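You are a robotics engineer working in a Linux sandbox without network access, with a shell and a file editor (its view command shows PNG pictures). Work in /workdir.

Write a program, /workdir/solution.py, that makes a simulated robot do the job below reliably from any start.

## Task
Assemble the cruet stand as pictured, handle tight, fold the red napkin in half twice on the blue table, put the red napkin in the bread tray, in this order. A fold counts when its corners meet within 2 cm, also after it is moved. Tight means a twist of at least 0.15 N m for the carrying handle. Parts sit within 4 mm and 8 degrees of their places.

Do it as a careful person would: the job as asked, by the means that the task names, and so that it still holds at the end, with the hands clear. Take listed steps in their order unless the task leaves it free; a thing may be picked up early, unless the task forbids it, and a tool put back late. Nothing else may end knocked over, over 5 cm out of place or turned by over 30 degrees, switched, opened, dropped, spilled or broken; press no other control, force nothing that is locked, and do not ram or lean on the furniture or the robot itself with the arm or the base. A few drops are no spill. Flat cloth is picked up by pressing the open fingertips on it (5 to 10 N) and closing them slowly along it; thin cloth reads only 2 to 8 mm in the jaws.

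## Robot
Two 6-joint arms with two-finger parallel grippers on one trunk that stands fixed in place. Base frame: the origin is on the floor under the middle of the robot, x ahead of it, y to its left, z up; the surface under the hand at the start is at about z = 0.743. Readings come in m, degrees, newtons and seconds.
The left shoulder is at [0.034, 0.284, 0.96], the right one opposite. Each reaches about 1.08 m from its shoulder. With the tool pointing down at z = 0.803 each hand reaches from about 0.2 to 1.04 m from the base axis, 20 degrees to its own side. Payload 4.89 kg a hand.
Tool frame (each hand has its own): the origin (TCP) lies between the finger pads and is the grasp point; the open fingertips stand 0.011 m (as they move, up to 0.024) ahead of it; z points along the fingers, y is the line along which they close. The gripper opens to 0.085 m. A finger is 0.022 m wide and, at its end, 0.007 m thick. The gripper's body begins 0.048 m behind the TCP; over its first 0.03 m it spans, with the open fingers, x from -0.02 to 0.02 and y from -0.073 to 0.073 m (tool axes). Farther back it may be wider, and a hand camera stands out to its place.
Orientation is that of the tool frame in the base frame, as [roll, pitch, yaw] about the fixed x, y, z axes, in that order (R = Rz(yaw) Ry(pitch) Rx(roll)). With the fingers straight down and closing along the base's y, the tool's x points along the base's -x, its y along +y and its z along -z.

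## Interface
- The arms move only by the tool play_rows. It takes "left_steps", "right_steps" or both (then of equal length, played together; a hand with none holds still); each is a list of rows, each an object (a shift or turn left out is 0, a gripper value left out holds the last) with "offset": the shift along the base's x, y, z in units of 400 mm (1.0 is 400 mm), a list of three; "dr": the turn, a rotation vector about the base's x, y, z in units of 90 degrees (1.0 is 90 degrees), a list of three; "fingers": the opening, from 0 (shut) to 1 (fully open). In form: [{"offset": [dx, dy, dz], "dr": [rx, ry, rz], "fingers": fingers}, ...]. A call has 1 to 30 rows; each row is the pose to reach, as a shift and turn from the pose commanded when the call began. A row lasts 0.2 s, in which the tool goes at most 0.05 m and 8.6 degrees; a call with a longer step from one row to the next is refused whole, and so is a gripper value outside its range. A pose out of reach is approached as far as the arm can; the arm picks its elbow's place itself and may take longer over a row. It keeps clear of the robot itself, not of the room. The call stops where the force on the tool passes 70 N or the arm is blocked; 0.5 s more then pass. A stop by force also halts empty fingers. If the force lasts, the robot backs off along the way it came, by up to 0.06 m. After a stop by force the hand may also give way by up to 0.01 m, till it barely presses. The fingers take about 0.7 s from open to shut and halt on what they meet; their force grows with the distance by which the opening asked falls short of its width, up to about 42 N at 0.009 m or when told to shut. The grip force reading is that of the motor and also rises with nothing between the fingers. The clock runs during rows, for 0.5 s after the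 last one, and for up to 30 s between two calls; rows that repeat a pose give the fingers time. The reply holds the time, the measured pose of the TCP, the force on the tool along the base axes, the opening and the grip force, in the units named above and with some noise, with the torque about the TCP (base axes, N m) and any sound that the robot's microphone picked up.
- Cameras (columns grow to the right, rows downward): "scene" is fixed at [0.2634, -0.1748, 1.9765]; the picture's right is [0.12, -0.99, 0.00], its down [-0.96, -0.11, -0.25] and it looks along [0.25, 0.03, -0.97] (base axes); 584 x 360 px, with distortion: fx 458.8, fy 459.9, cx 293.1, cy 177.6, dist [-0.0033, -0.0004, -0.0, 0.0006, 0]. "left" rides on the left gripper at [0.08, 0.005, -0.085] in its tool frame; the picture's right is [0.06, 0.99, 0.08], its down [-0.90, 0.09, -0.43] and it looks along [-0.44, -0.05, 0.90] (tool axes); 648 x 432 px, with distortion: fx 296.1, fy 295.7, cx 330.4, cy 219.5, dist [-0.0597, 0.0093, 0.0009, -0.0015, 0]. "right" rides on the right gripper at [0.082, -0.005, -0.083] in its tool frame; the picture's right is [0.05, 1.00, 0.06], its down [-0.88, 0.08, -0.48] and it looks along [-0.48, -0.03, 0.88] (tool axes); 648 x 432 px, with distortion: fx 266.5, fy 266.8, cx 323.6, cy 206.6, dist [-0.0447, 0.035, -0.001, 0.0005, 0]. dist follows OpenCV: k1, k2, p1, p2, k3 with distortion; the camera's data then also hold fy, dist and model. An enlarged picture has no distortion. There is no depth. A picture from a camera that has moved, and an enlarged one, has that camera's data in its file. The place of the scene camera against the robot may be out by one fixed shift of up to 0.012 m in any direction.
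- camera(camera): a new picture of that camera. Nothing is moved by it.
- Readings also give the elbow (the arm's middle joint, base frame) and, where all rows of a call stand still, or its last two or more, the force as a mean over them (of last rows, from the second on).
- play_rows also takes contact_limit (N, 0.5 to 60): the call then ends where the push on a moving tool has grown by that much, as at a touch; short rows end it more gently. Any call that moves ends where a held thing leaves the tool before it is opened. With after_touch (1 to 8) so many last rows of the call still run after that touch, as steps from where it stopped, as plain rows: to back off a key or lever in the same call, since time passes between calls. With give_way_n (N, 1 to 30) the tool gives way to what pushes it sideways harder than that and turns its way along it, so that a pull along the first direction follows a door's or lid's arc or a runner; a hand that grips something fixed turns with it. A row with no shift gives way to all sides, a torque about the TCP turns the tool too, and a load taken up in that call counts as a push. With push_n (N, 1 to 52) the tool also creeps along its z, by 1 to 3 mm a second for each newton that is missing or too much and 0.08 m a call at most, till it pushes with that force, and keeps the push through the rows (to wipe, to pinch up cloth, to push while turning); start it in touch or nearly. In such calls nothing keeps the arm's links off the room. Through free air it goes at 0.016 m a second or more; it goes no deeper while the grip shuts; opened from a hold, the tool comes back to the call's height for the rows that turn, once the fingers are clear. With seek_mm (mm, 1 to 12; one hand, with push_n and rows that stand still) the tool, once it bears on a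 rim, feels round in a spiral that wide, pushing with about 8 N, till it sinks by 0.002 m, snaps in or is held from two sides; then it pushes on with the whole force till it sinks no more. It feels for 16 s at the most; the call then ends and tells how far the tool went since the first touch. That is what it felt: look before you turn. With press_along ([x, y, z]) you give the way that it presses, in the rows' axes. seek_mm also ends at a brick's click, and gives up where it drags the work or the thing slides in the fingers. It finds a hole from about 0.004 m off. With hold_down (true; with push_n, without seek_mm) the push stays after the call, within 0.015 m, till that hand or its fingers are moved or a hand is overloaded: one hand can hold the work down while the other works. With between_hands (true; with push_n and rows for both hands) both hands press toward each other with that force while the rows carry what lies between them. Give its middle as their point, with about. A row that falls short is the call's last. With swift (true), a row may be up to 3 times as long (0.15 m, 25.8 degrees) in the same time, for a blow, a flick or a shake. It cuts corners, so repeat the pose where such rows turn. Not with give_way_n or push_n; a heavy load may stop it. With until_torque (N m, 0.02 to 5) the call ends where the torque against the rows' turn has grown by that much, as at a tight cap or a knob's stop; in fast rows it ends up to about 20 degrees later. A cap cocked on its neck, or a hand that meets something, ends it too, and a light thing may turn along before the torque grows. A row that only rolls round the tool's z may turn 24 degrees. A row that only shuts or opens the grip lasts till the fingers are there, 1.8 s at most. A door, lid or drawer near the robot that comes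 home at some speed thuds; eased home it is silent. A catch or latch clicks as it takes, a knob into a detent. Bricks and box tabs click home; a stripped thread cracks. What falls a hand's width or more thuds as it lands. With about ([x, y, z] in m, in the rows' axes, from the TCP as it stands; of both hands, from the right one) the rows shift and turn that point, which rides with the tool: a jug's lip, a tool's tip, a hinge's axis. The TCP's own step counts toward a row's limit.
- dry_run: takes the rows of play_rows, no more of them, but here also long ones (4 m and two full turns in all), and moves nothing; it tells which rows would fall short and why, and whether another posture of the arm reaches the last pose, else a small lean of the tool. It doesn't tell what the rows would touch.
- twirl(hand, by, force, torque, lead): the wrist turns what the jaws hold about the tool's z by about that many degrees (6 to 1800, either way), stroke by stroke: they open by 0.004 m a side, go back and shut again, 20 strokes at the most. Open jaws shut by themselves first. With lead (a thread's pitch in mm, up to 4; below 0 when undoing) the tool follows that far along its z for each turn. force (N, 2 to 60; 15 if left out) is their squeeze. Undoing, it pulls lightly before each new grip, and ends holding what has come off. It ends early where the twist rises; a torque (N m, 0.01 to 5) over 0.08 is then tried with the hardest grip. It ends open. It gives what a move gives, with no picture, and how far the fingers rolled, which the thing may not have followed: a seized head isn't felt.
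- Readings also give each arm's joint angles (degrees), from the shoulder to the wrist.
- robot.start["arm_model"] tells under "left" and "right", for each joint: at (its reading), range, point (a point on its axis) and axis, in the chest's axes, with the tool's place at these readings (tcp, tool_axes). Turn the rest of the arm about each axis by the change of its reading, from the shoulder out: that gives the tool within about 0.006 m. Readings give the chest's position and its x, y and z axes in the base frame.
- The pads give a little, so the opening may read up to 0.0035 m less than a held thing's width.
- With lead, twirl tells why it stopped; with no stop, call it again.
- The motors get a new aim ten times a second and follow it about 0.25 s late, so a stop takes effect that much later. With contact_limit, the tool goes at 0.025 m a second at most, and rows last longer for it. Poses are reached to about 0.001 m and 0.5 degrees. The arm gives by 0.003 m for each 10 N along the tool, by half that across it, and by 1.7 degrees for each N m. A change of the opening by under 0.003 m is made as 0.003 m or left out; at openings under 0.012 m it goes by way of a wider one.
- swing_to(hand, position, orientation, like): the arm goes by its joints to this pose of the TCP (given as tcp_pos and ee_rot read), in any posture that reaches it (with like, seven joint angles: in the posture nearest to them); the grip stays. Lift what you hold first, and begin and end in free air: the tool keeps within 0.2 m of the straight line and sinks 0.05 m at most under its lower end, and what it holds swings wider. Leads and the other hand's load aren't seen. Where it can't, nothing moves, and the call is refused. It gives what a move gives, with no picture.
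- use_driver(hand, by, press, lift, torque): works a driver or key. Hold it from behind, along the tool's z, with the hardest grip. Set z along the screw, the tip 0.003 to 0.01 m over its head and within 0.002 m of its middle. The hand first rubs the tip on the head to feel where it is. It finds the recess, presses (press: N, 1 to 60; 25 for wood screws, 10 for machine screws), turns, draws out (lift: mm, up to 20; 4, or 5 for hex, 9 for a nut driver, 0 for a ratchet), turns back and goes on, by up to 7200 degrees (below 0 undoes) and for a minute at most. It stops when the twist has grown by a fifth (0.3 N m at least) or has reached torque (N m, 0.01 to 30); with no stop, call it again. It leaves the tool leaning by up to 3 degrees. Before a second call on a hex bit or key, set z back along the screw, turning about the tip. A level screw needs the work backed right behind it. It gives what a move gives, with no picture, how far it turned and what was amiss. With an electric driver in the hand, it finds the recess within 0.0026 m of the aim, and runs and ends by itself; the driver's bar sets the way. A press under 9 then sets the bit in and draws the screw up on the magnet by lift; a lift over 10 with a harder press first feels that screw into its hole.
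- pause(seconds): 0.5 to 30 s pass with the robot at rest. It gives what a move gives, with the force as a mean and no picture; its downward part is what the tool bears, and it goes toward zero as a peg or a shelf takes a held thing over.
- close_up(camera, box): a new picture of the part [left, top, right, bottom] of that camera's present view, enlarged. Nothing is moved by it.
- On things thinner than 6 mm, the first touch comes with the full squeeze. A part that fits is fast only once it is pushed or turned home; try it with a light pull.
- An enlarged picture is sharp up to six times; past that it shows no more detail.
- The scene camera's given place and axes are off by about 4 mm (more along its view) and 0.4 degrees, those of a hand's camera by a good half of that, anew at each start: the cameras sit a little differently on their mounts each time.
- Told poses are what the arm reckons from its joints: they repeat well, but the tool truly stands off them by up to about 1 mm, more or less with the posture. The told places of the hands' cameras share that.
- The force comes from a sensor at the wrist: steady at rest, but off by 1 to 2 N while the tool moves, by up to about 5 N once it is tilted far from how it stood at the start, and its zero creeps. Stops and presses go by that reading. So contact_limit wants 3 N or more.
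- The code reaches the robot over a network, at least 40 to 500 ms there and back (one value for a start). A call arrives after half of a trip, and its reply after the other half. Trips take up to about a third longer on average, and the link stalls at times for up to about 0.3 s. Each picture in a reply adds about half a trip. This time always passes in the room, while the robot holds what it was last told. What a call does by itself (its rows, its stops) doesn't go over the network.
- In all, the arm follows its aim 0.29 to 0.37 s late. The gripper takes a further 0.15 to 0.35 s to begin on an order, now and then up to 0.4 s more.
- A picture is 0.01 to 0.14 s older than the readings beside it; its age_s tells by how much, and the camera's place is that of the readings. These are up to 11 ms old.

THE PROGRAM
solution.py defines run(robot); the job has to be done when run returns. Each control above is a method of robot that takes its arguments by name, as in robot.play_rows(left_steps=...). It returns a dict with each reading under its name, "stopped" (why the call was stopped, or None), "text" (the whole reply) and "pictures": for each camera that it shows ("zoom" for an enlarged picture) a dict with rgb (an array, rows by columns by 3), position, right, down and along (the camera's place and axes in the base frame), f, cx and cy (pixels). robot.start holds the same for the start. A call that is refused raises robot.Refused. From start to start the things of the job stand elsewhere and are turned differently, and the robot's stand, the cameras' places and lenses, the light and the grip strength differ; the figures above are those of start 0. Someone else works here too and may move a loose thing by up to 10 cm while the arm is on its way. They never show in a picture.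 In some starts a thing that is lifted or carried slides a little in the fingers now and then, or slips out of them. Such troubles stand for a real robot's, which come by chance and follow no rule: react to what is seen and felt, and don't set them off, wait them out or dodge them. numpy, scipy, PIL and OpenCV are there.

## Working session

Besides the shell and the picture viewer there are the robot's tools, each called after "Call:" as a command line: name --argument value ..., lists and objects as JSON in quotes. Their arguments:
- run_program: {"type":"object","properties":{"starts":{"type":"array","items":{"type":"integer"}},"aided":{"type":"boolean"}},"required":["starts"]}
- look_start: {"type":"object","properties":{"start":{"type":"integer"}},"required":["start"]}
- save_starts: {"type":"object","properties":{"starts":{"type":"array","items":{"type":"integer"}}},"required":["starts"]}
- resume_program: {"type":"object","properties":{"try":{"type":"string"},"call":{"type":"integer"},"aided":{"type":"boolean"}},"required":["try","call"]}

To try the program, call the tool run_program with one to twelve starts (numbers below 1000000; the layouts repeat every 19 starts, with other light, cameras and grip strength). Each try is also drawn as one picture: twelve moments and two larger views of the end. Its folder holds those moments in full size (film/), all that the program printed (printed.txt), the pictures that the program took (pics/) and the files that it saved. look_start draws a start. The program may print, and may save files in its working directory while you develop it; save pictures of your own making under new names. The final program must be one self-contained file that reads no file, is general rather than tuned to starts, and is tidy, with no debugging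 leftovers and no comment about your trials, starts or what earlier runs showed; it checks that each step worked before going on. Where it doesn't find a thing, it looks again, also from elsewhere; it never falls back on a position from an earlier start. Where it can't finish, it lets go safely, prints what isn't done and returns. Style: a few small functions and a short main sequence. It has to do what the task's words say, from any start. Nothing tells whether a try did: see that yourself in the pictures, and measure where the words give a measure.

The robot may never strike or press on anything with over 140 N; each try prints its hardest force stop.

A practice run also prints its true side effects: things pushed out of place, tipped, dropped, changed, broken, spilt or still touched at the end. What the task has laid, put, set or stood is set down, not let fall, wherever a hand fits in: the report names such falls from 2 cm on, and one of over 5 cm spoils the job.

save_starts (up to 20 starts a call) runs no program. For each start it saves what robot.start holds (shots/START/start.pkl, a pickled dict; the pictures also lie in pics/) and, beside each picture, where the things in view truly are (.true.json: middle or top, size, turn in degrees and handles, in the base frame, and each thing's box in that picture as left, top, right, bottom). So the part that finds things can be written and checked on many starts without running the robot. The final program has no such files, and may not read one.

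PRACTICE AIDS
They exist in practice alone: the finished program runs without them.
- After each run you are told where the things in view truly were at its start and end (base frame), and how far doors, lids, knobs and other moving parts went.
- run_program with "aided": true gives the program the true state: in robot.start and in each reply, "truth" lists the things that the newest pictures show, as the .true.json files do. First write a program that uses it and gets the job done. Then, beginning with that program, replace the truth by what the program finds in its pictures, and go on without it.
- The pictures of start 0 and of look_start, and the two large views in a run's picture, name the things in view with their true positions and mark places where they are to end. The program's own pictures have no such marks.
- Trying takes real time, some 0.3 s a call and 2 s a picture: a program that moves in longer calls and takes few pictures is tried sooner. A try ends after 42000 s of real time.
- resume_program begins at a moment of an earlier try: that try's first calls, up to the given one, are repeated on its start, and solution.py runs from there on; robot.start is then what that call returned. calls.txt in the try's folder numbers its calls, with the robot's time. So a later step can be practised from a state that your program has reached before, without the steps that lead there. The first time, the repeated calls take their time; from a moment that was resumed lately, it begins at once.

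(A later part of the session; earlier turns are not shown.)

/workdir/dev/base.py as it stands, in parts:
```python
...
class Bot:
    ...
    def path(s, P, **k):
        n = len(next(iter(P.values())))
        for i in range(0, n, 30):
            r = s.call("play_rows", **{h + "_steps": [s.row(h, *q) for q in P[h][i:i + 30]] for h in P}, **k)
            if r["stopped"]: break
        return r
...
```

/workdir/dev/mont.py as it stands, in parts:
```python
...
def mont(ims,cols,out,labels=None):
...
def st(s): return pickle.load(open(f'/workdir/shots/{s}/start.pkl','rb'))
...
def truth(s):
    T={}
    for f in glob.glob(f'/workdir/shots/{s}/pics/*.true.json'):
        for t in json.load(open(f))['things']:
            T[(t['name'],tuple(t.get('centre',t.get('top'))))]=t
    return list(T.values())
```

View /workdir/v/a.jpg

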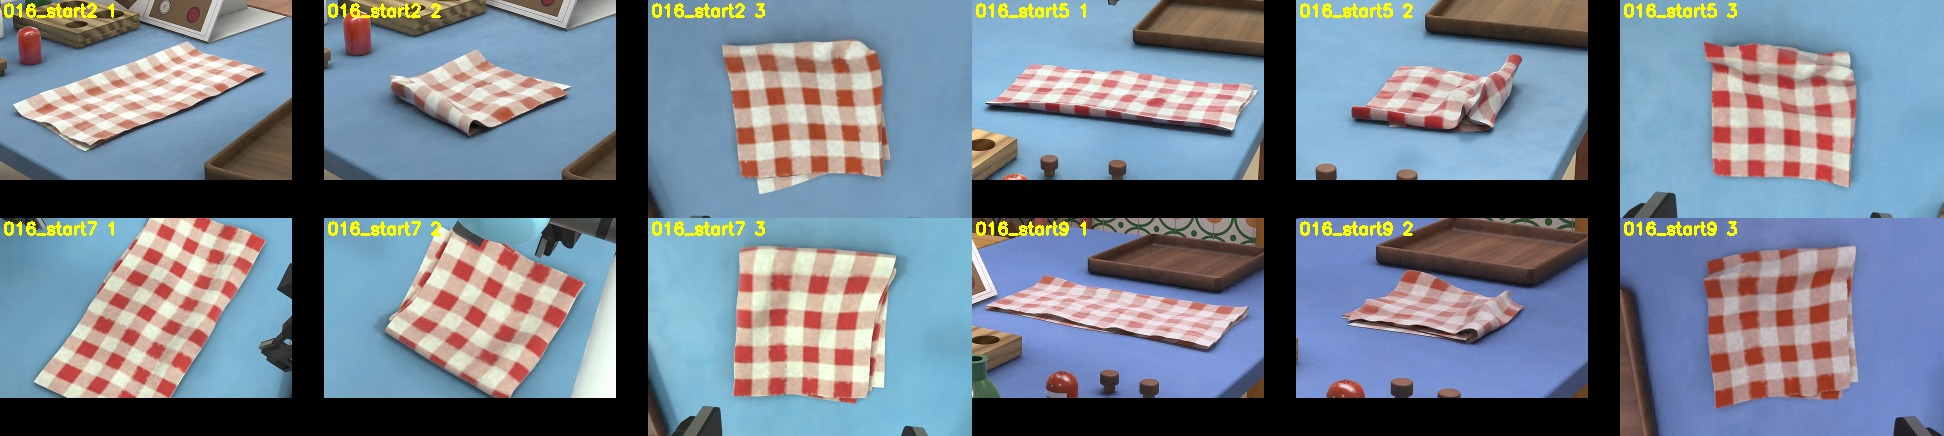

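```bash
cd /workdir; ls; ls dev runs; cat dev/base.py; cat dev/cloth.py; cat dev/e4.py
```

```text
dev
pics
runs
shots
solution.py
start0
v
dev:
base.py
cloth.py
e1.py
e2.py
e3.py
e4.py
ids.py
mkid.py
mont.py
show.py
shown.py

runs:
002_start5
003_start14
004_start5
005_start5
006_start5
007_start2
008_start2
008_start5
009_start2
009_start5
010_start5
011_start2
011_start5
011_start7
011_start9
012_start5
013_start5
015_start24
015_start43
015_start5
015_start62
016_start2
016_start5
016_start7
016_start9
import numpy as np, cv2, pickle, time
from scipy.spatial.transform import Rotation as Rot
np.set_printoptions(precision=4, suppress=True, linewidth=200)
UP = np.array([0, 0, 1.0])
DOWN = np.diag([-1.0, 1.0, -1.0])
def tool(yaw=0.0, lean=0.0, side=0.0):
    return Rot.from_euler("ZYX", [yaw, -lean, side], degrees=True).as_matrix() @ DOWN
def project(p, X):
    d = (np.asarray(X) - p["position"]) @ np.array([p["right"], p["down"], p["along"]]).T
    x, y = d[..., 0] / d[..., 2], d[..., 1] / d[..., 2]
    k1, k2, p1, p2, k3 = p.get("dist", np.zeros(5))
    r = x * x + y * y
    g = 1 + r * (k1 + r * (k2 + r * k3))
    u = x * g + 2 * p1 * x * y + p2 * (r + 2 * x * x)
    v = y * g + 2 * p2 * x * y + p1 * (r + 2 * y * y)
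    return np.stack([p["cx"] + p["f"] * u, p["cy"] + p.get("fy", p["f"]) * v], -1)
class Bot:
    def __init__(s, robot):
        s.robot = robot; s.r = dict(robot.start); s.T = {}; s.log = []
        s.fing = {h: s.r[h + "_gripper_width"] for h in ("left", "right")}
        s.lens = {}
        s.note(robot.start)
    def note(s, r):
        s.r.update(r)
        new = {}
        for t in r.get("truth") or []: new.setdefault(t["name"], []).append(t)
        s.T.update(new)
        for h in ("left", "right"):
            if h in (r.get("pictures") or {}):
                p = r["pictures"][h]; R = s.R(h)
                s.lens[h] = dict(p, position=R.T @ (p["position"] - s.p(h)), **{k: R.T @ p[k] for k in ("right", "down", "along")})
    def call(s, name, **k):
        r = getattr(s.robot, name)(**k); s.note(r); return r
    def p(s, h): return np.array(s.r[h + "_tcp_pos"])
    def R(s, h): return Rot.from_euler("xyz", s.r[h + "_ee_rot"], degrees=True).as_matrix()
    def w(s, h): return s.r[h + "_gripper_width"]
    def show(s, tag, h):
        extra = [l for l in s.r["text"].split("\n") if not l.startswith(("left_", "right_", "chest", "t:", "left joints", "right joints", "stopped"))]
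        print(tag, h, "t", s.r["t"], s.p(h), "F", s.r[h + "_contact_force"], "M", s.r[h + "_moment"], "w", s.w(h), s.r[h + "_finger_force"], s.r["stopped"], extra)
    def row(s, h, p, R, w=None):
        d = {"offset": list((np.array(p) - s.p(h)) / 0.4), "dr": list(Rot.from_matrix(R @ s.R(h).T).as_rotvec() / (np.pi / 2))}
        if w is not None: d["fingers"] = float(np.clip(w / 0.085, 0, 1))
        return d
    def go(s, h, p, R=None, w=None, step=0.04, **k):
        return s.go2({h: (p, R, w)}, step, **k)
    def go2(s, goals, step=0.04, **k):
        n = 1; G = {}
        for h, (p, R, w) in goals.items():
            R = s.R(h) if R is None else R
            rv = Rot.from_matrix(R @ s.R(h).T).as_rotvec()
            n = max(n, int(np.ceil(np.linalg.norm(p - s.p(h)) / step)), int(np.ceil(np.degrees(np.linalg.norm(rv)) / 7.5)))
            G[h] = (s.p(h), np.array(p), s.R(h), rv, w)
        return s.path({h: [(a + (b - a) * t, Rot.from_rotvec(rv * t).as_matrix() @ R0, w) for t in np.arange(1, n + 1) / n] for h, (a, b, R0, rv, w) in G.items()}, **k)
    def path(s, P, **k):
        n = len(next(iter(P.values())))
        for i in range(0, n, 30):
            r = s.call("play_rows", **{h + "_steps": [s.row(h, *q) for q in P[h][i:i + 30]] for h in P}, **k)
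            if r["stopped"]: break
        return r
    def grip(s, h, *ws, **k):
        hs = [h] if isinstance(h, str) else h
        return s.call("play_rows", **{h + "_steps": [{"fingers": float(np.clip(w / 0.085, 0, 1))} for w in ws] for h in hs}, **k)
    def keep(s, tag, cam, p):
        s.log.append(dict(tag=tag, cam=cam, pic=p, truth=dict(s.T), **{h: (s.p(h), s.R(h), s.w(h)) for h in ("left", "right")}))
        return p
    def pic(s, cam, tag=""):
        return s.keep(tag, cam, s.call("camera", camera=cam)["pictures"][cam])
    def zoom(s, h, X, rad, tag=""):
        if h == "scene":
            if not hasattr(s, "scene"): s.scene = (s.robot.start.get("pictures") or {}).get("scene") or s.pic("scene")
            L = s.scene; Y = np.array(X)
        else:
            if h not in s.lens: s.pic(h)
            L = s.lens[h]; Y = s.R(h).T @ (np.array(X) - s.p(h))
        u, v = project(L, Y); r = L["f"] * rad / ((Y - L["position"]) @ L["along"])
        H, W = L["rgb"].shape[:2]
        box = [int(max(0, u - r)), int(max(0, v - r)), int(min(W, u + r)), int(min(H, v + r))]
        return s.keep(tag, h, s.call("close_up", camera=h, box=box)["pictures"]["zoom"])
    def save(s):
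        pickle.dump(s.log, open("log.pkl", "wb"))
    def t(s, name, i=0): return s.T[name][i]
def run(robot):
    b = Bot(robot)
    try: main(b)
    finally: b.save()
def ortho(p, c, half, z, res=0.001):
    xs = c[0] + np.arange(-half, half, res); ys = c[1] + np.arange(-half, half, res)
    X = np.stack([*np.meshgrid(xs, ys, indexing="ij"), np.full((len(xs), len(ys)), z)], -1)
    uv = project(p, X).astype(np.float32)
    return cv2.remap(p["rgb"], uv[..., 0], uv[..., 1], cv2.INTER_LINEAR), X
def corners(b): return np.array(b.t("red napkin")["own_corners"])
def gaps(b):
    C=corners(b)*1000; f=lambda i,j:"(%d,%d,%d)"%tuple(C[j]-C[i])
    return "AB"+f(0,1)+" DC"+f(3,2)+" AD"+f(0,3)+" BC"+f(1,2)
def cs(b,tag): print(tag,b.r["t"],gaps(b),"w",b.w("left"),b.w("right"),b.r["left_finger_force"],b.r["right_finger_force"],(b.r["stopped"] or "")[:130])
def unit(v): v=np.array([v[0],v[1],0.]); return v/np.linalg.norm(v)
def head(v): return np.degrees(np.arctan2(v[1],v[0]))
def reach(w): return np.interp(w,[0,0.02,0.04,0.06,0.075,0.085],[0.024,0.0238,0.0222,0.0187,0.0148,0.011])
def pinch(b,P,R,w,z0,push=8,dw=0.008):
    b.go2({h:(np.r_[P[h][:2],z0+0.010]-reach(w)*R[h][:,2],R[h],w) for h in P})
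    b.grip(list(P),w,w,w,w,w,w,w,*np.arange(w-dw,0.012,-dw),0,0,push_n=push)
def tip(p,R): return (p-0.024*R[:,2],R,None)
def lay(b,P,R,d,start,end,tag,low=0.012):
    b.go2({h:tip(P[h]+[0,0,0.17]+start*d,R[h]) for h in P},step=0.02); cs(b,tag+" lifted")
    b.path({h:[tip(P[h]+(start+(end-start)*t)*d+[0,0,0.17-(0.17-low)*t],R[h]) for t in np.linspace(0,1,15)[1:]] for h in P})
    b.grip(list(P),0.045)
    b.go2({h:(b.p(h)+[0,0,0.10]+0.02*d,R[h],None) for h in P},step=0.03); cs(b,tag+" done")
def fold1(b,sg=1,inset=0.02,w=0.04):
    z0=b.t("blue table")["top"][2]; C=corners(b); C[:,2]=z0
    A,B,Cc,D=C
    u=unit(Cc+D-A-B); v=np.cross(UP,u)
    P={"left":(A+B)/2+(0.01+inset)*u,"right":(D+Cc)/2+(0.01-inset)*u}
    ln=max(0,np.degrees(np.arcsin((np.linalg.norm(P["right"][:2]+0.1*v[:2]-[0.06,-0.42])-0.89)/0.265).clip(0)) if np.linalg.norm(P["right"][:2]-[0.06,-0.42])>0.7 else 0); print("lean",ln)
    R={"left":tool(head(u),ln),"right":tool(head(u),ln)}
    b.go2({h:(P[h]+[0,0,0.22]+(0.12 if h=="left" else -0.12)*v-0.03*R[h][:,2],R[h],w) for h in P}); b.pic("right")
    b.go2({h:(P[h]+[0,0,0.06]-0.03*R[h][:,2],R[h],w) for h in P})
    if b.r["stopped"]: cs(b,"over")
    pinch(b,P,R,w,z0,7,0.01); cs(b,"f1 pinched")
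    lay(b,P,R,sg*v,-0.1,0.085,"f1")
    return z0
def fold2(b,sg1,sg=-1,w=0.065,push=8,dw=0.008,ins=0.025,ln=18):
    z0=b.t("blue table")["top"][2]; C=corners(b); C[:,2]=z0
    A,B,Cc,D=C
    u=unit(Cc+D-A-B); v=np.cross(UP,u)
    op=C.mean(0)+sg1*ins*v+0.002*u; cr=C.mean(0)+sg1*0.135*v+0.009*u
    P={"left":cr,"right":op} if sg1>0 else {"left":op,"right":cr}
    y=head(P["left"]-P["right"])
    R={"left":tool(y-180,ln),"right":tool(y,ln)}
    b.go2({h:(P[h]+[0,0,0.2]+(0.1 if h=="left" else -0.1)*v,R[h],w) for h in P})
    if b.r["stopped"]: cs(b,"turned")
    b.zoom("scene",b.t("red napkin")["centre"],0.12)
    b.go2({h:(P[h]+[0,0,0.03]-0.03*R[h][:,2],R[h],w) for h in P})
    if b.r["stopped"]: cs(b,"over")
    pinch(b,P,R,w,z0,push,dw); cs(b,"f2 pinched")
    lay(b,P,R,sg*u,-0.1,0.085,"f2",0.015)
    b.go2({"left":(np.array([0.5,0.35,z0+0.3]),tool(0),None),"right":(np.array(b.t("red napkin")["centre"])+[0.03,0,0.2],tool(0,-10),0.085)})
    b.zoom("scene",b.t("red napkin")["centre"],0.1); b.zoom("right",b.t("red napkin")["centre"],0.12)
V={2:(1,0.065,8),5:(1,0.065,12),9:(-1,0.065,8),7:(-1,0.075,8)}
def main(b):
    sg,w,push=V[sid(b)]
    fold1(b,sg); fold2(b,sg,-1,w,push)
```

```bash
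cd /workdir; cat dev/mont.py dev/show.py dev/shown.py dev/mkid.py; cat runs/016_start9/calls.txt; cat runs/016_start9/printed.txt
```

```text
import cv2,numpy as np,pickle,sys
def mont(ims,cols,out,labels=None):
    h=max(i.shape[0] for i in ims);w=max(i.shape[1] for i in ims)
    rows=(len(ims)+cols-1)//cols
    M=np.zeros((rows*h,cols*w,3),np.uint8)
    for k,i in enumerate(ims):
        i=np.ascontiguousarray(i).copy()
        if i.ndim==2: i=np.dstack([i]*3)
        if labels: cv2.putText(i,str(labels[k]),(3,16),0,0.55,(255,255,0),2)
        M[(k//cols)*h:(k//cols)*h+i.shape[0],(k%cols)*w:(k%cols)*w+i.shape[1]]=i
    cv2.imwrite(out,M[...,::-1],[cv2.IMWRITE_JPEG_QUALITY,92])
def st(s): return pickle.load(open(f'/workdir/shots/{s}/start.pkl','rb'))
import json,glob
def truth(s):
    T={}
    for f in glob.glob(f'/workdir/shots/{s}/pics/*.true.json'):
        for t in json.load(open(f))['things']:
            T[(t['name'],tuple(t.get('centre',t.get('top'))))]=t
    return list(T.values())
import sys;sys.path.insert(0,'/workdir/dev')
from mont import *
import os
d=sorted(glob.glob('/workdir/runs/*'))[-1] if len(sys.argv)<2 or sys.argv[1]=='-' else glob.glob('/workdir/runs/%s*'%sys.argv[1])[0]
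L=pickle.load(open(glob.glob(d+'/**/log.pkl',recursive=True)[0],'rb'))
idx=list(range(len(L))) if len(sys.argv)<3 else list(eval(sys.argv[2]))
cols=int(sys.argv[3]) if len(sys.argv)>3 else 3
sc=float(sys.argv[4]) if len(sys.argv)>4 else 0.8
idx=[i for i in idx if i<len(L)]
mont([cv2.resize(L[i]['pic']['rgb'],None,fx=sc,fy=sc,interpolation=cv2.INTER_AREA) for i in idx],cols,'/workdir/v/a.jpg',['%d %s'%(i,L[i]['tag']) for i in idx])
print(d,len(L))
import sys;sys.path.insert(0,'/workdir/dev')
from mont import *
ds=sorted(glob.glob('/workdir/runs/*'))[-int(sys.argv[1]):]
cols=int(sys.argv[2]); sc=float(sys.argv[3]); sel=eval(sys.argv[4]) if len(sys.argv)>4 else None
ims=[];lab=[]
for d in ds:
    L=pickle.load(open(glob.glob(d+'/**/log.pkl',recursive=True)[0],'rb'))
    for i,l in enumerate(L):
        if sel is None or i in sel or i-len(L) in sel or l['tag'] in sel:
            ims.append(cv2.resize(l['pic']['rgb'],None,fx=sc,fy=sc,interpolation=cv2.INTER_AREA)); lab.append('%s %d %s'%(d.split('/')[-1],i,l['tag']))
mont(ims,cols,'/workdir/v/a.jpg',lab)
import sys;sys.path.insert(0,'/workdir/dev')
from mont import *
import os
ids={int(s):st(s)['left_tcp_pos']+st(s)['right_tcp_pos'] for s in os.listdir('/workdir/shots')}
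open('/workdir/dev/ids.py','w').write("IDS=%r\ndef sid(b):\n    q=np.array(b.robot.start['left_tcp_pos']+b.robot.start['right_tcp_pos'])\n    return min(IDS,key=lambda k:np.abs(q-IDS[k]).sum())\n"%ids)
1 2.7 s play_rows
2 2.9 s camera
3 5.1 s play_rows
4 6.4 s play_rows
5 15.0 s play_rows
6 18.0 s play_rows
7 21.6 s play_rows
8 24.0 s play_rows
9 25.8 s play_rows
10 29.2 s play_rows
11 29.4 s close_up
12 31.4 s play_rows
13 32.4 s play_rows
14 38.1 s play_rows
15 40.9 s play_rows
16 44.5 s play_rows
17 48.3 s play_rows
18 50.0 s play_rows
19 53.7 s play_rows
20 53.9 s close_up
21 54.1 s close_up
lean 2.285564526607314
f1 pinched 15.0 AB(-8,-282,0) DC(-8,-286,0) AD(323,-15,0) BC(323,-19,0) w 0.002 0.0024 13.7 10.0 
f1 lifted 18.0 AB(5,-2,2) DC(5,-4,-1) AD(322,-25,0) BC(322,-27,-3) w 0.002 0.002 13.7 10.2 
f1 done 25.8 AB(5,-9,0) DC(5,-3,0) AD(323,-21,0) BC(323,-15,0) w 0.0448 0.0452 0.0 0.1 
f2 pinched 38.1 AB(6,-7,0) DC(11,-7,0) AD(263,-20,0) BC(268,-20,0) w 0.008 0.0036 27.0 39.7 
f2 lifted 40.9 AB(10,-25,-6) DC(3,-10,-17) AD(23,-14,19) BC(16,1,8) w 0.008 0.0036 26.8 39.4 
f2 done 50.0 AB(18,-20,0) DC(15,-14,1) AD(5,-11,0) BC(2,-5,1) w 0.0448 0.0452 0.1 0.1 
```

```bash
cd /workdir; python dev/shown.py 4 4 0.6; for d in runs/016*; do echo $d; cat $d/printed.txt; done; ls runs/016_start9 runs/016_start9/film; python - <<'E'
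import sys;sys.path.insert(0,'dev')
from mont import *
for t in truth(9): print(t)
E
```

```text
runs/016_start2
lean 0.10875945892032962
f1 pinched 14.9 AB(37,-281,0) DC(37,-283,0) AD(322,35,0) BC(322,33,0) w 0.0025 0.002 4.5 14.9 
f1 lifted 17.7 AB(6,0,3) DC(6,-1,-1) AD(321,39,0) BC(321,38,-4) w 0.0025 0.002 4.5 14.8 
f1 done 25.2 AB(6,-1,1) DC(7,-5,1) AD(321,35,0) BC(322,31,0) w 0.0452 0.0447 0.3 0.1 
f2 pinched 42.4 AB(12,0,1) DC(-1,-14,0) AD(272,37,0) BC(259,23,-1) w 0.0035 0.0032 8.5 9.7 
f2 lifted 45.2 AB(-3,-2,13) DC(2,-23,10) AD(15,5,27) BC(20,-16,24) w 0.0035 0.0032 8.5 9.2 
f2 done 53.6 AB(-19,-1,0) DC(-2,-25,-2) AD(-21,5,2) BC(-4,-19,0) w 0.0447 0.0452 0.1 0.0 
runs/016_start5
lean 0
f1 pinched 14.9 AB(36,-283,0) DC(35,-283,0) AD(322,32,0) BC(321,32,0) w 0.0023 0.0023 4.3 4.9 
f1 lifted 17.8 AB(6,-9,2) DC(5,0,-1) AD(322,28,2) BC(321,37,-1) w 0.0023 0.0023 4.6 5.9 
f1 done 25.4 AB(7,-1,1) DC(6,-4,1) AD(322,33,0) BC(321,30,0) w 0.0452 0.0449 0.1 0.0 
f2 pinched 44.4 AB(13,1,1) DC(-13,-19,0) AD(262,33,0) BC(236,13,-1) w 0.0059 0.0031 28.7 11.3 
f2 lifted 47.2 AB(-2,-3,26) DC(3,-17,4) AD(21,11,15) BC(26,-3,-7) w 0.0031 0.0031 17.3 11.3 
f2 done 55.7 AB(-25,-3,0) DC(5,-18,-1) AD(-5,9,1) BC(25,-6,0) w 0.0456 0.0449 0.1 0.0 
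runs/016_start7
lean 21.768362918561817
f1 pinched 15.6 AB(10,-282,1) DC(10,-287,0) AD(323,6,0) BC(323,1,-1) w 0.0036 0.002 9.5 13.1 
f1 lifted 18.4 AB(7,0,3) DC(7,-10,0) AD(323,4,0) BC(323,-6,-3) w 0.0023 0.002 4.1 13.0 
f1 done 25.8 AB(5,-9,0) DC(5,-3,0) AD(322,0,1) BC(322,6,1) w 0.0449 0.0449 0.1 0.0 
f2 pinched 44.3 AB(4,-10,0) DC(13,-9,1) AD(253,-6,1) BC(262,-5,2) w 0.004 0.0029 10.3 21.5 
f2 lifted 47.4 AB(-1,-14,-2) DC(-10,-17,-15) AD(20,-25,5) BC(11,-28,-8) w 0.0032 0.0029 7.6 20.9 
f2 done 55.6 AB(6,-14,0) DC(11,-12,-1) AD(14,-18,0) BC(19,-16,-1) w 0.0449 0.0452 0.0 0.0 
runs/016_start9
lean 2.285564526607314
f1 pinched 15.0 AB(-8,-282,0) DC(-8,-286,0) AD(323,-15,0) BC(323,-19,0) w 0.002 0.0024 13.7 10.0 
f1 lifted 18.0 AB(5,-2,2) DC(5,-4,-1) AD(322,-25,0) BC(322,-27,-3) w 0.002 0.002 13.7 10.2 
f1 done 25.8 AB(5,-9,0) DC(5,-3,0) AD(323,-21,0) BC(323,-15,0) w 0.0448 0.0452 0.0 0.1 
f2 pinched 38.1 AB(6,-7,0) DC(11,-7,0) AD(263,-20,0) BC(268,-20,0) w 0.008 0.0036 27.0 39.7 
f2 lifted 40.9 AB(10,-25,-6) DC(3,-10,-17) AD(23,-14,19) BC(16,1,8) w 0.008 0.0036 26.8 39.4 
f2 done 50.0 AB(18,-20,0) DC(15,-14,1) AD(5,-11,0) BC(2,-5,1) w 0.0448 0.0452 0.1 0.1 
runs/016_start9:
calls.txt
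film
film.png
log.pkl
pics
printed.txt
solution.py

runs/016_start9/film:
00_0s.png
01_5s.png
02_5s.png
03_15s.png
04_22s.png
05_29s.png
06_29s.png
07_38s.png
08_45s.png
09_50s.png
10_50s.png
11_54s.png
{'name': 'cruet stand', 'centre': [0.83, 0.075, 0.75], 'size': [0.149, 0.123, 0.035], 'yaw': -95.0, 'tilt': 0, 'foot_top_z': [0.732, 0.767], 'box': [173, 261, 270, 334]}
{'name': 'oil cruet', 'centre': [0.664, 0.243, 0.777], 'size': [0.044, 0.044, 0.089], 'yaw': -141.0, 'tilt': 0, 'foot_top_z': [0.732, 0.821], 'box': [307, 191, 340, 241]}
{'name': 'vinegar cruet', 'centre': [0.879, 0.33, 0.777], 'size': [0.044, 0.044, 0.089], 'yaw': 54.0, 'tilt': 0, 'foot_top_z': [0.732, 0.821], 'box': [361, 309, 391, 370]}
{'name': 'salt pot', 'centre': [0.653, 0.345, 0.757], 'size': [0.031, 0.031, 0.049], 'yaw': 57.0, 'tilt': 0, 'foot_top_z': [0.732, 0.781], 'box': [383, 189, 412, 219]}
{'name': 'paprika pot', 'centre': [0.633, 0.146, 0.757], 'size': [0.031, 0.031, 0.049], 'yaw': 168.0, 'tilt': 0, 'foot_top_z': [0.732, 0.781], 'box': [238, 175, 268, 204]}
{'name': 'cork stopper', 'centre': [0.581, 0.061, 0.743], 'size': [0.02, 0.02, 0.021], 'yaw': 173.0, 'tilt': 0, 'foot_top_z': [0.732, 0.753], 'box': [180, 143, 197, 158]}
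{'name': 'cork stopper', 'centre': [0.627, 0.057, 0.743], 'size': [0.02, 0.02, 0.021], 'yaw': -141.0, 'tilt': 0, 'foot_top_z': [0.732, 0.753], 'box': [184, 176, 200, 191]}
{'name': 'carrying handle', 'centre': [0.785, 0.281, 0.791], 'size': [0.025, 0.025, 0.119], 'yaw': -88.0, 'tilt': 0, 'foot_top_z': [0.732, 0.851], 'box': [339, 268, 362, 336]}
{'name': 'red napkin', 'centre': [0.743, -0.179, 0.732], 'corners': [[0.583, -0.005, 0.733], [0.571, -0.328, 0.733], [0.894, -0.346, 0.733], [0.906, -0.023, 0.733]], 'top_z': 0.734, 'own_corners': [[0.583, -0.005, 0.733], [0.571, -0.328, 0.733], [0.894, -0.346, 0.733], [0.906, -0.023, 0.733]], 'lies_open': 1.0, 'box': [-27, 148, 175, 327]}
{'name': 'blue table', 'top': [0.825, -0.15, 0.732], 'size': [1.01, 0.595], 'yaw': -93.0}
{'name': 'bread tray inside', 'top': [0.755, -0.467, 0.737], 'size': [0.21, 0.21], 'yaw': -94.0}
{'name': 'red tape gun', 'centre': [0.779, 0.474, 0.761], 'size': [0.307, 0.125, 0.058], 'yaw': -4.0, 'tilt': 0, 'foot_top_z': [0.732, 0.79], 'handles': [[0.684, 0.464, 0.761]], 'box': [411, 183, 523, 368]}
{'name': 'bread tray', 'centre': [0.755, -0.467, 0.745], 'size': [0.225, 0.225, 0.025], 'yaw': -94.0, 'tilt': 0, 'foot_top_z': [0.732, 0.757], 'box': [-26, 250, -1, 315]}
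```

View /workdir/v/a.jpg

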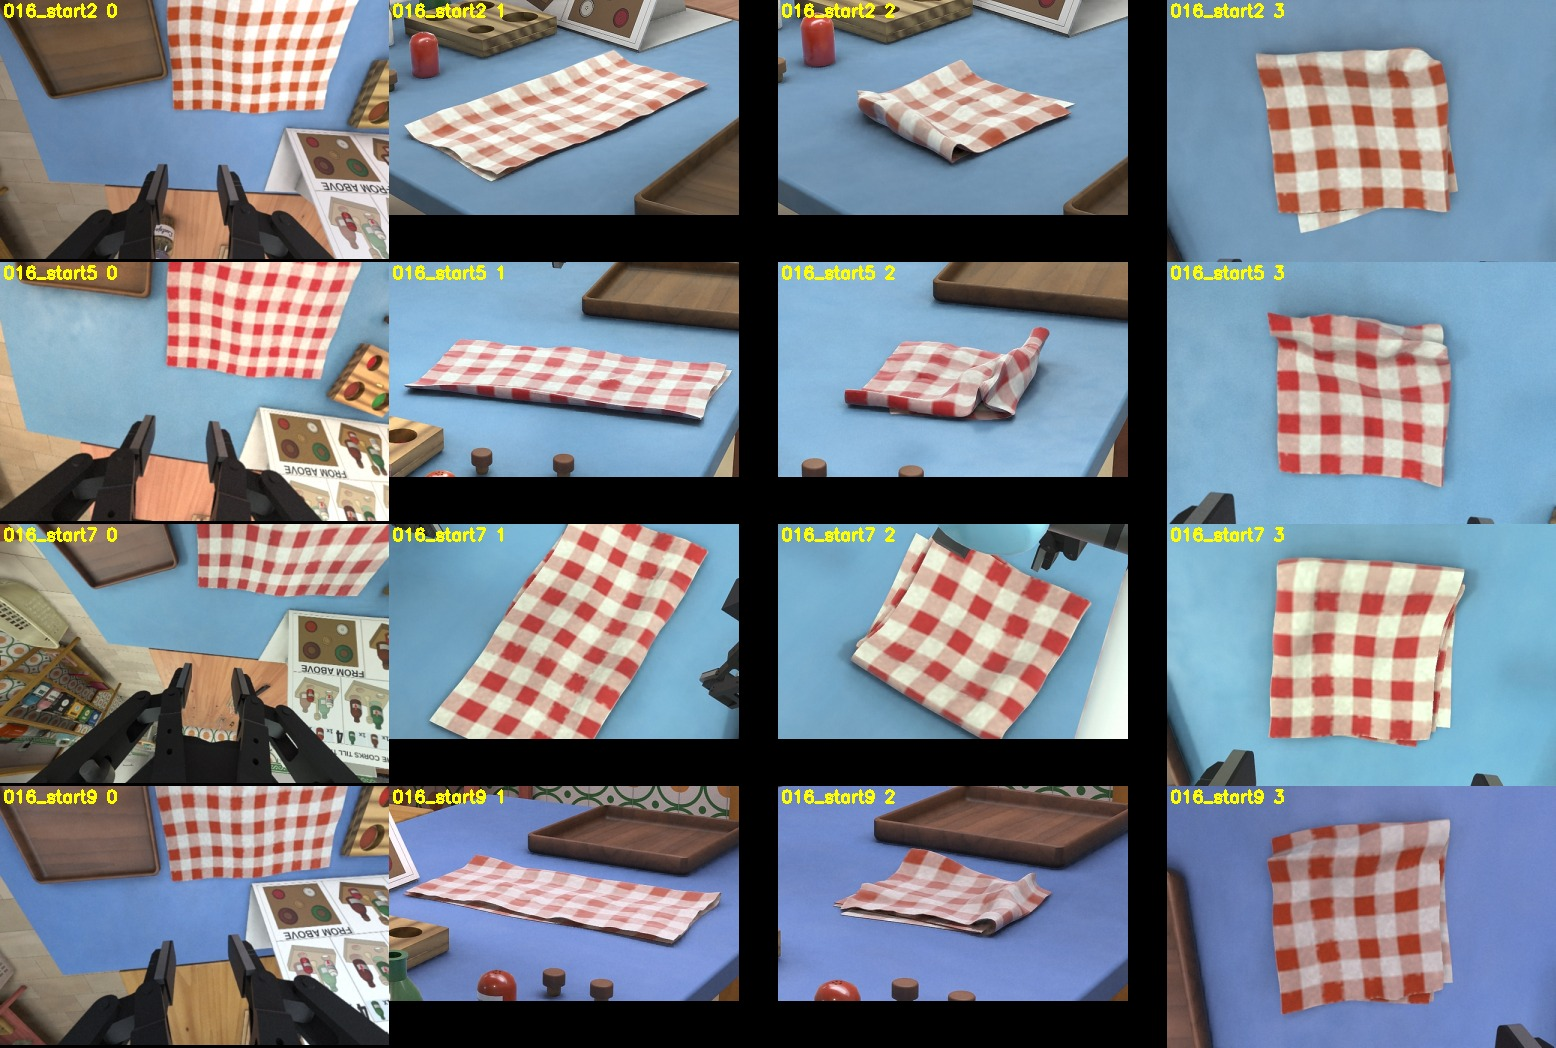

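```bash
cd /workdir; python - <<'E'
import sys;sys.path.insert(0,'dev')
from mont import *
import pprint
s=st(9); pprint.pprint(s['arm_model'],width=200,compact=True)
for k in range(19):
    T={t['name']:t for t in truth(k)}
    tb=T.get('blue table'); n=T.get('red napkin'); tr=T.get('bread tray')
    print(k, tb and (round(tb['top'][0]-0.2975,3),tb['top'][1],tb['yaw']), n and n['centre'][:2], tr and (tr['centre'][:2],tr['yaw']))
ims=[st(k)['pictures']['scene']['rgb'] for k in (1,2,5,6,9,12)]
mont(ims,3,'v/a.jpg',[1,2,5,6,9,12])
E
```

```text
{'left': {'at': [4.05, 10.51, 0.0, 96.79, 107.3, 90.0, 4.0],
          'axis': [[0.0, 0.0, -1.0], [0.0706, 0.9975, 0.0], [0.0, 0.0, 0.0], [0.0706, 0.9975, 0.0], [-0.0706, -0.9975, 0.0], [0.9975, -0.0706, 0.0001], [-0.0001, 0.0, 1.0]],
          'point': [[0.06, 0.42, 0.0], [0.0503, 0.2823, 0.0], [0.0503, 0.2823, 0.0], [0.1368, 0.4075, 0.4179], [0.5102, 0.3811, 0.3013], [0.5012, 0.2544, 0.3013], [0.601, 0.2474, 0.2014]],
          'range': [[-170.0, 170.0], [-95.0, 112.0], [0.0, 0.0], [2.0, 164.0], [-66.0, 273.0], [-170.0, 170.0], [-175.0, 175.0]],
          'slides': [False, False, False, False, False, False, False],
          'tcp': [0.601, 0.2474, 0.0593],
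          'tool_axes': [[-1.0, 0.0009, -0.0001], [0.0009, 1.0, 0.0], [0.0001, 0.0, -1.0]]},
 'right': {'at': [2.96, -0.24, 0.0, 101.7, 101.52, 89.96, 3.02],
           'axis': [[0.0, 0.0, 1.0], [-0.0517, 0.9987, 0.0], [0.0, 0.0, 0.0], [-0.0517, 0.9987, 0.0], [0.0517, -0.9987, 0.0], [-0.9987, -0.0517, -0.001], [0.0009, 0.0008, -1.0]],
           'point': [[0.06, -0.42, 0.0], [0.0529, -0.2822, 0.0], [0.0529, -0.2822, 0.0], [0.0578, -0.4131, 0.425], [0.4415, -0.3933, 0.3471], [0.435, -0.2664, 0.3471], [0.5349, -0.2612, 0.2472]],
           'range': [[-170.0, 170.0], [-95.0, 112.0], [0.0, 0.0], [2.0, 164.0], [-66.0, 273.0], [-170.0, 170.0], [-175.0, 175.0]],
           'slides': [False, False, False, False, False, False, False],
           'tcp': [0.5351, -0.2611, 0.1052],
           'tool_axes': [[-1.0, 0.001, -0.0009], [0.001, 1.0, 0.0008], [0.0009, 0.0008, -1.0]]}}
0 (0.413, -0.152, -93.0) [0.599, -0.171] ([0.647, -0.499], -109.0)
1 (0.552, -0.074, -92.0) [0.766, -0.105] None
2 (0.389, 0.08, -87.0) [0.599, 0.043] ([0.628, -0.26], -73.0)
3 (0.463, -0.032, -89.0) [0.681, -0.067] ([0.745, -0.386], -66.0)
4 (0.45, -0.099, -93.0) [0.659, -0.136] ([0.629, -0.435], -106.0)
5 (0.449, -0.065, -89.0) [0.632, -0.091] ([0.589, -0.397], -87.0)
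6 (0.51, -0.11, -90.0) [0.723, -0.11] ([0.686, -0.439], -91.0)
7 (0.582, -0.045, -91.0) [0.798, -0.083] None
8 (0.466, 0.064, -90.0) [0.683, 0.025] ([0.662, -0.266], -83.0)
9 (0.527, -0.15, -93.0) [0.743, -0.179] ([0.755, -0.467], -94.0)
10 (0.448, -0.177, -95.0) [0.64, -0.206] None
11 (0.454, 0.111, -87.0) [0.649, 0.08] ([0.729, -0.218], -92.0)
12 (0.538, -0.12, -91.0) [0.73, -0.146] ([0.659, -0.434], -91.0)
13 (0.479, -0.018, -94.0) [0.679, -0.047] ([0.607, -0.363], -75.0)
14 (0.415, -0.01, -88.0) [0.633, -0.048] ([0.696, -0.346], -82.0)
15 (0.452, -0.012, -88.0) [0.666, -0.047] ([0.684, -0.354], -77.0)
16 (0.443, -0.119, -94.0) [0.658, -0.156] ([0.618, -0.486], -86.0)
17 (0.509, -0.015, -91.0) [0.724, -0.051] ([0.724, -0.34], -94.0)
18 (0.581, -0.014, -91.0) [0.792, -0.049] None
```

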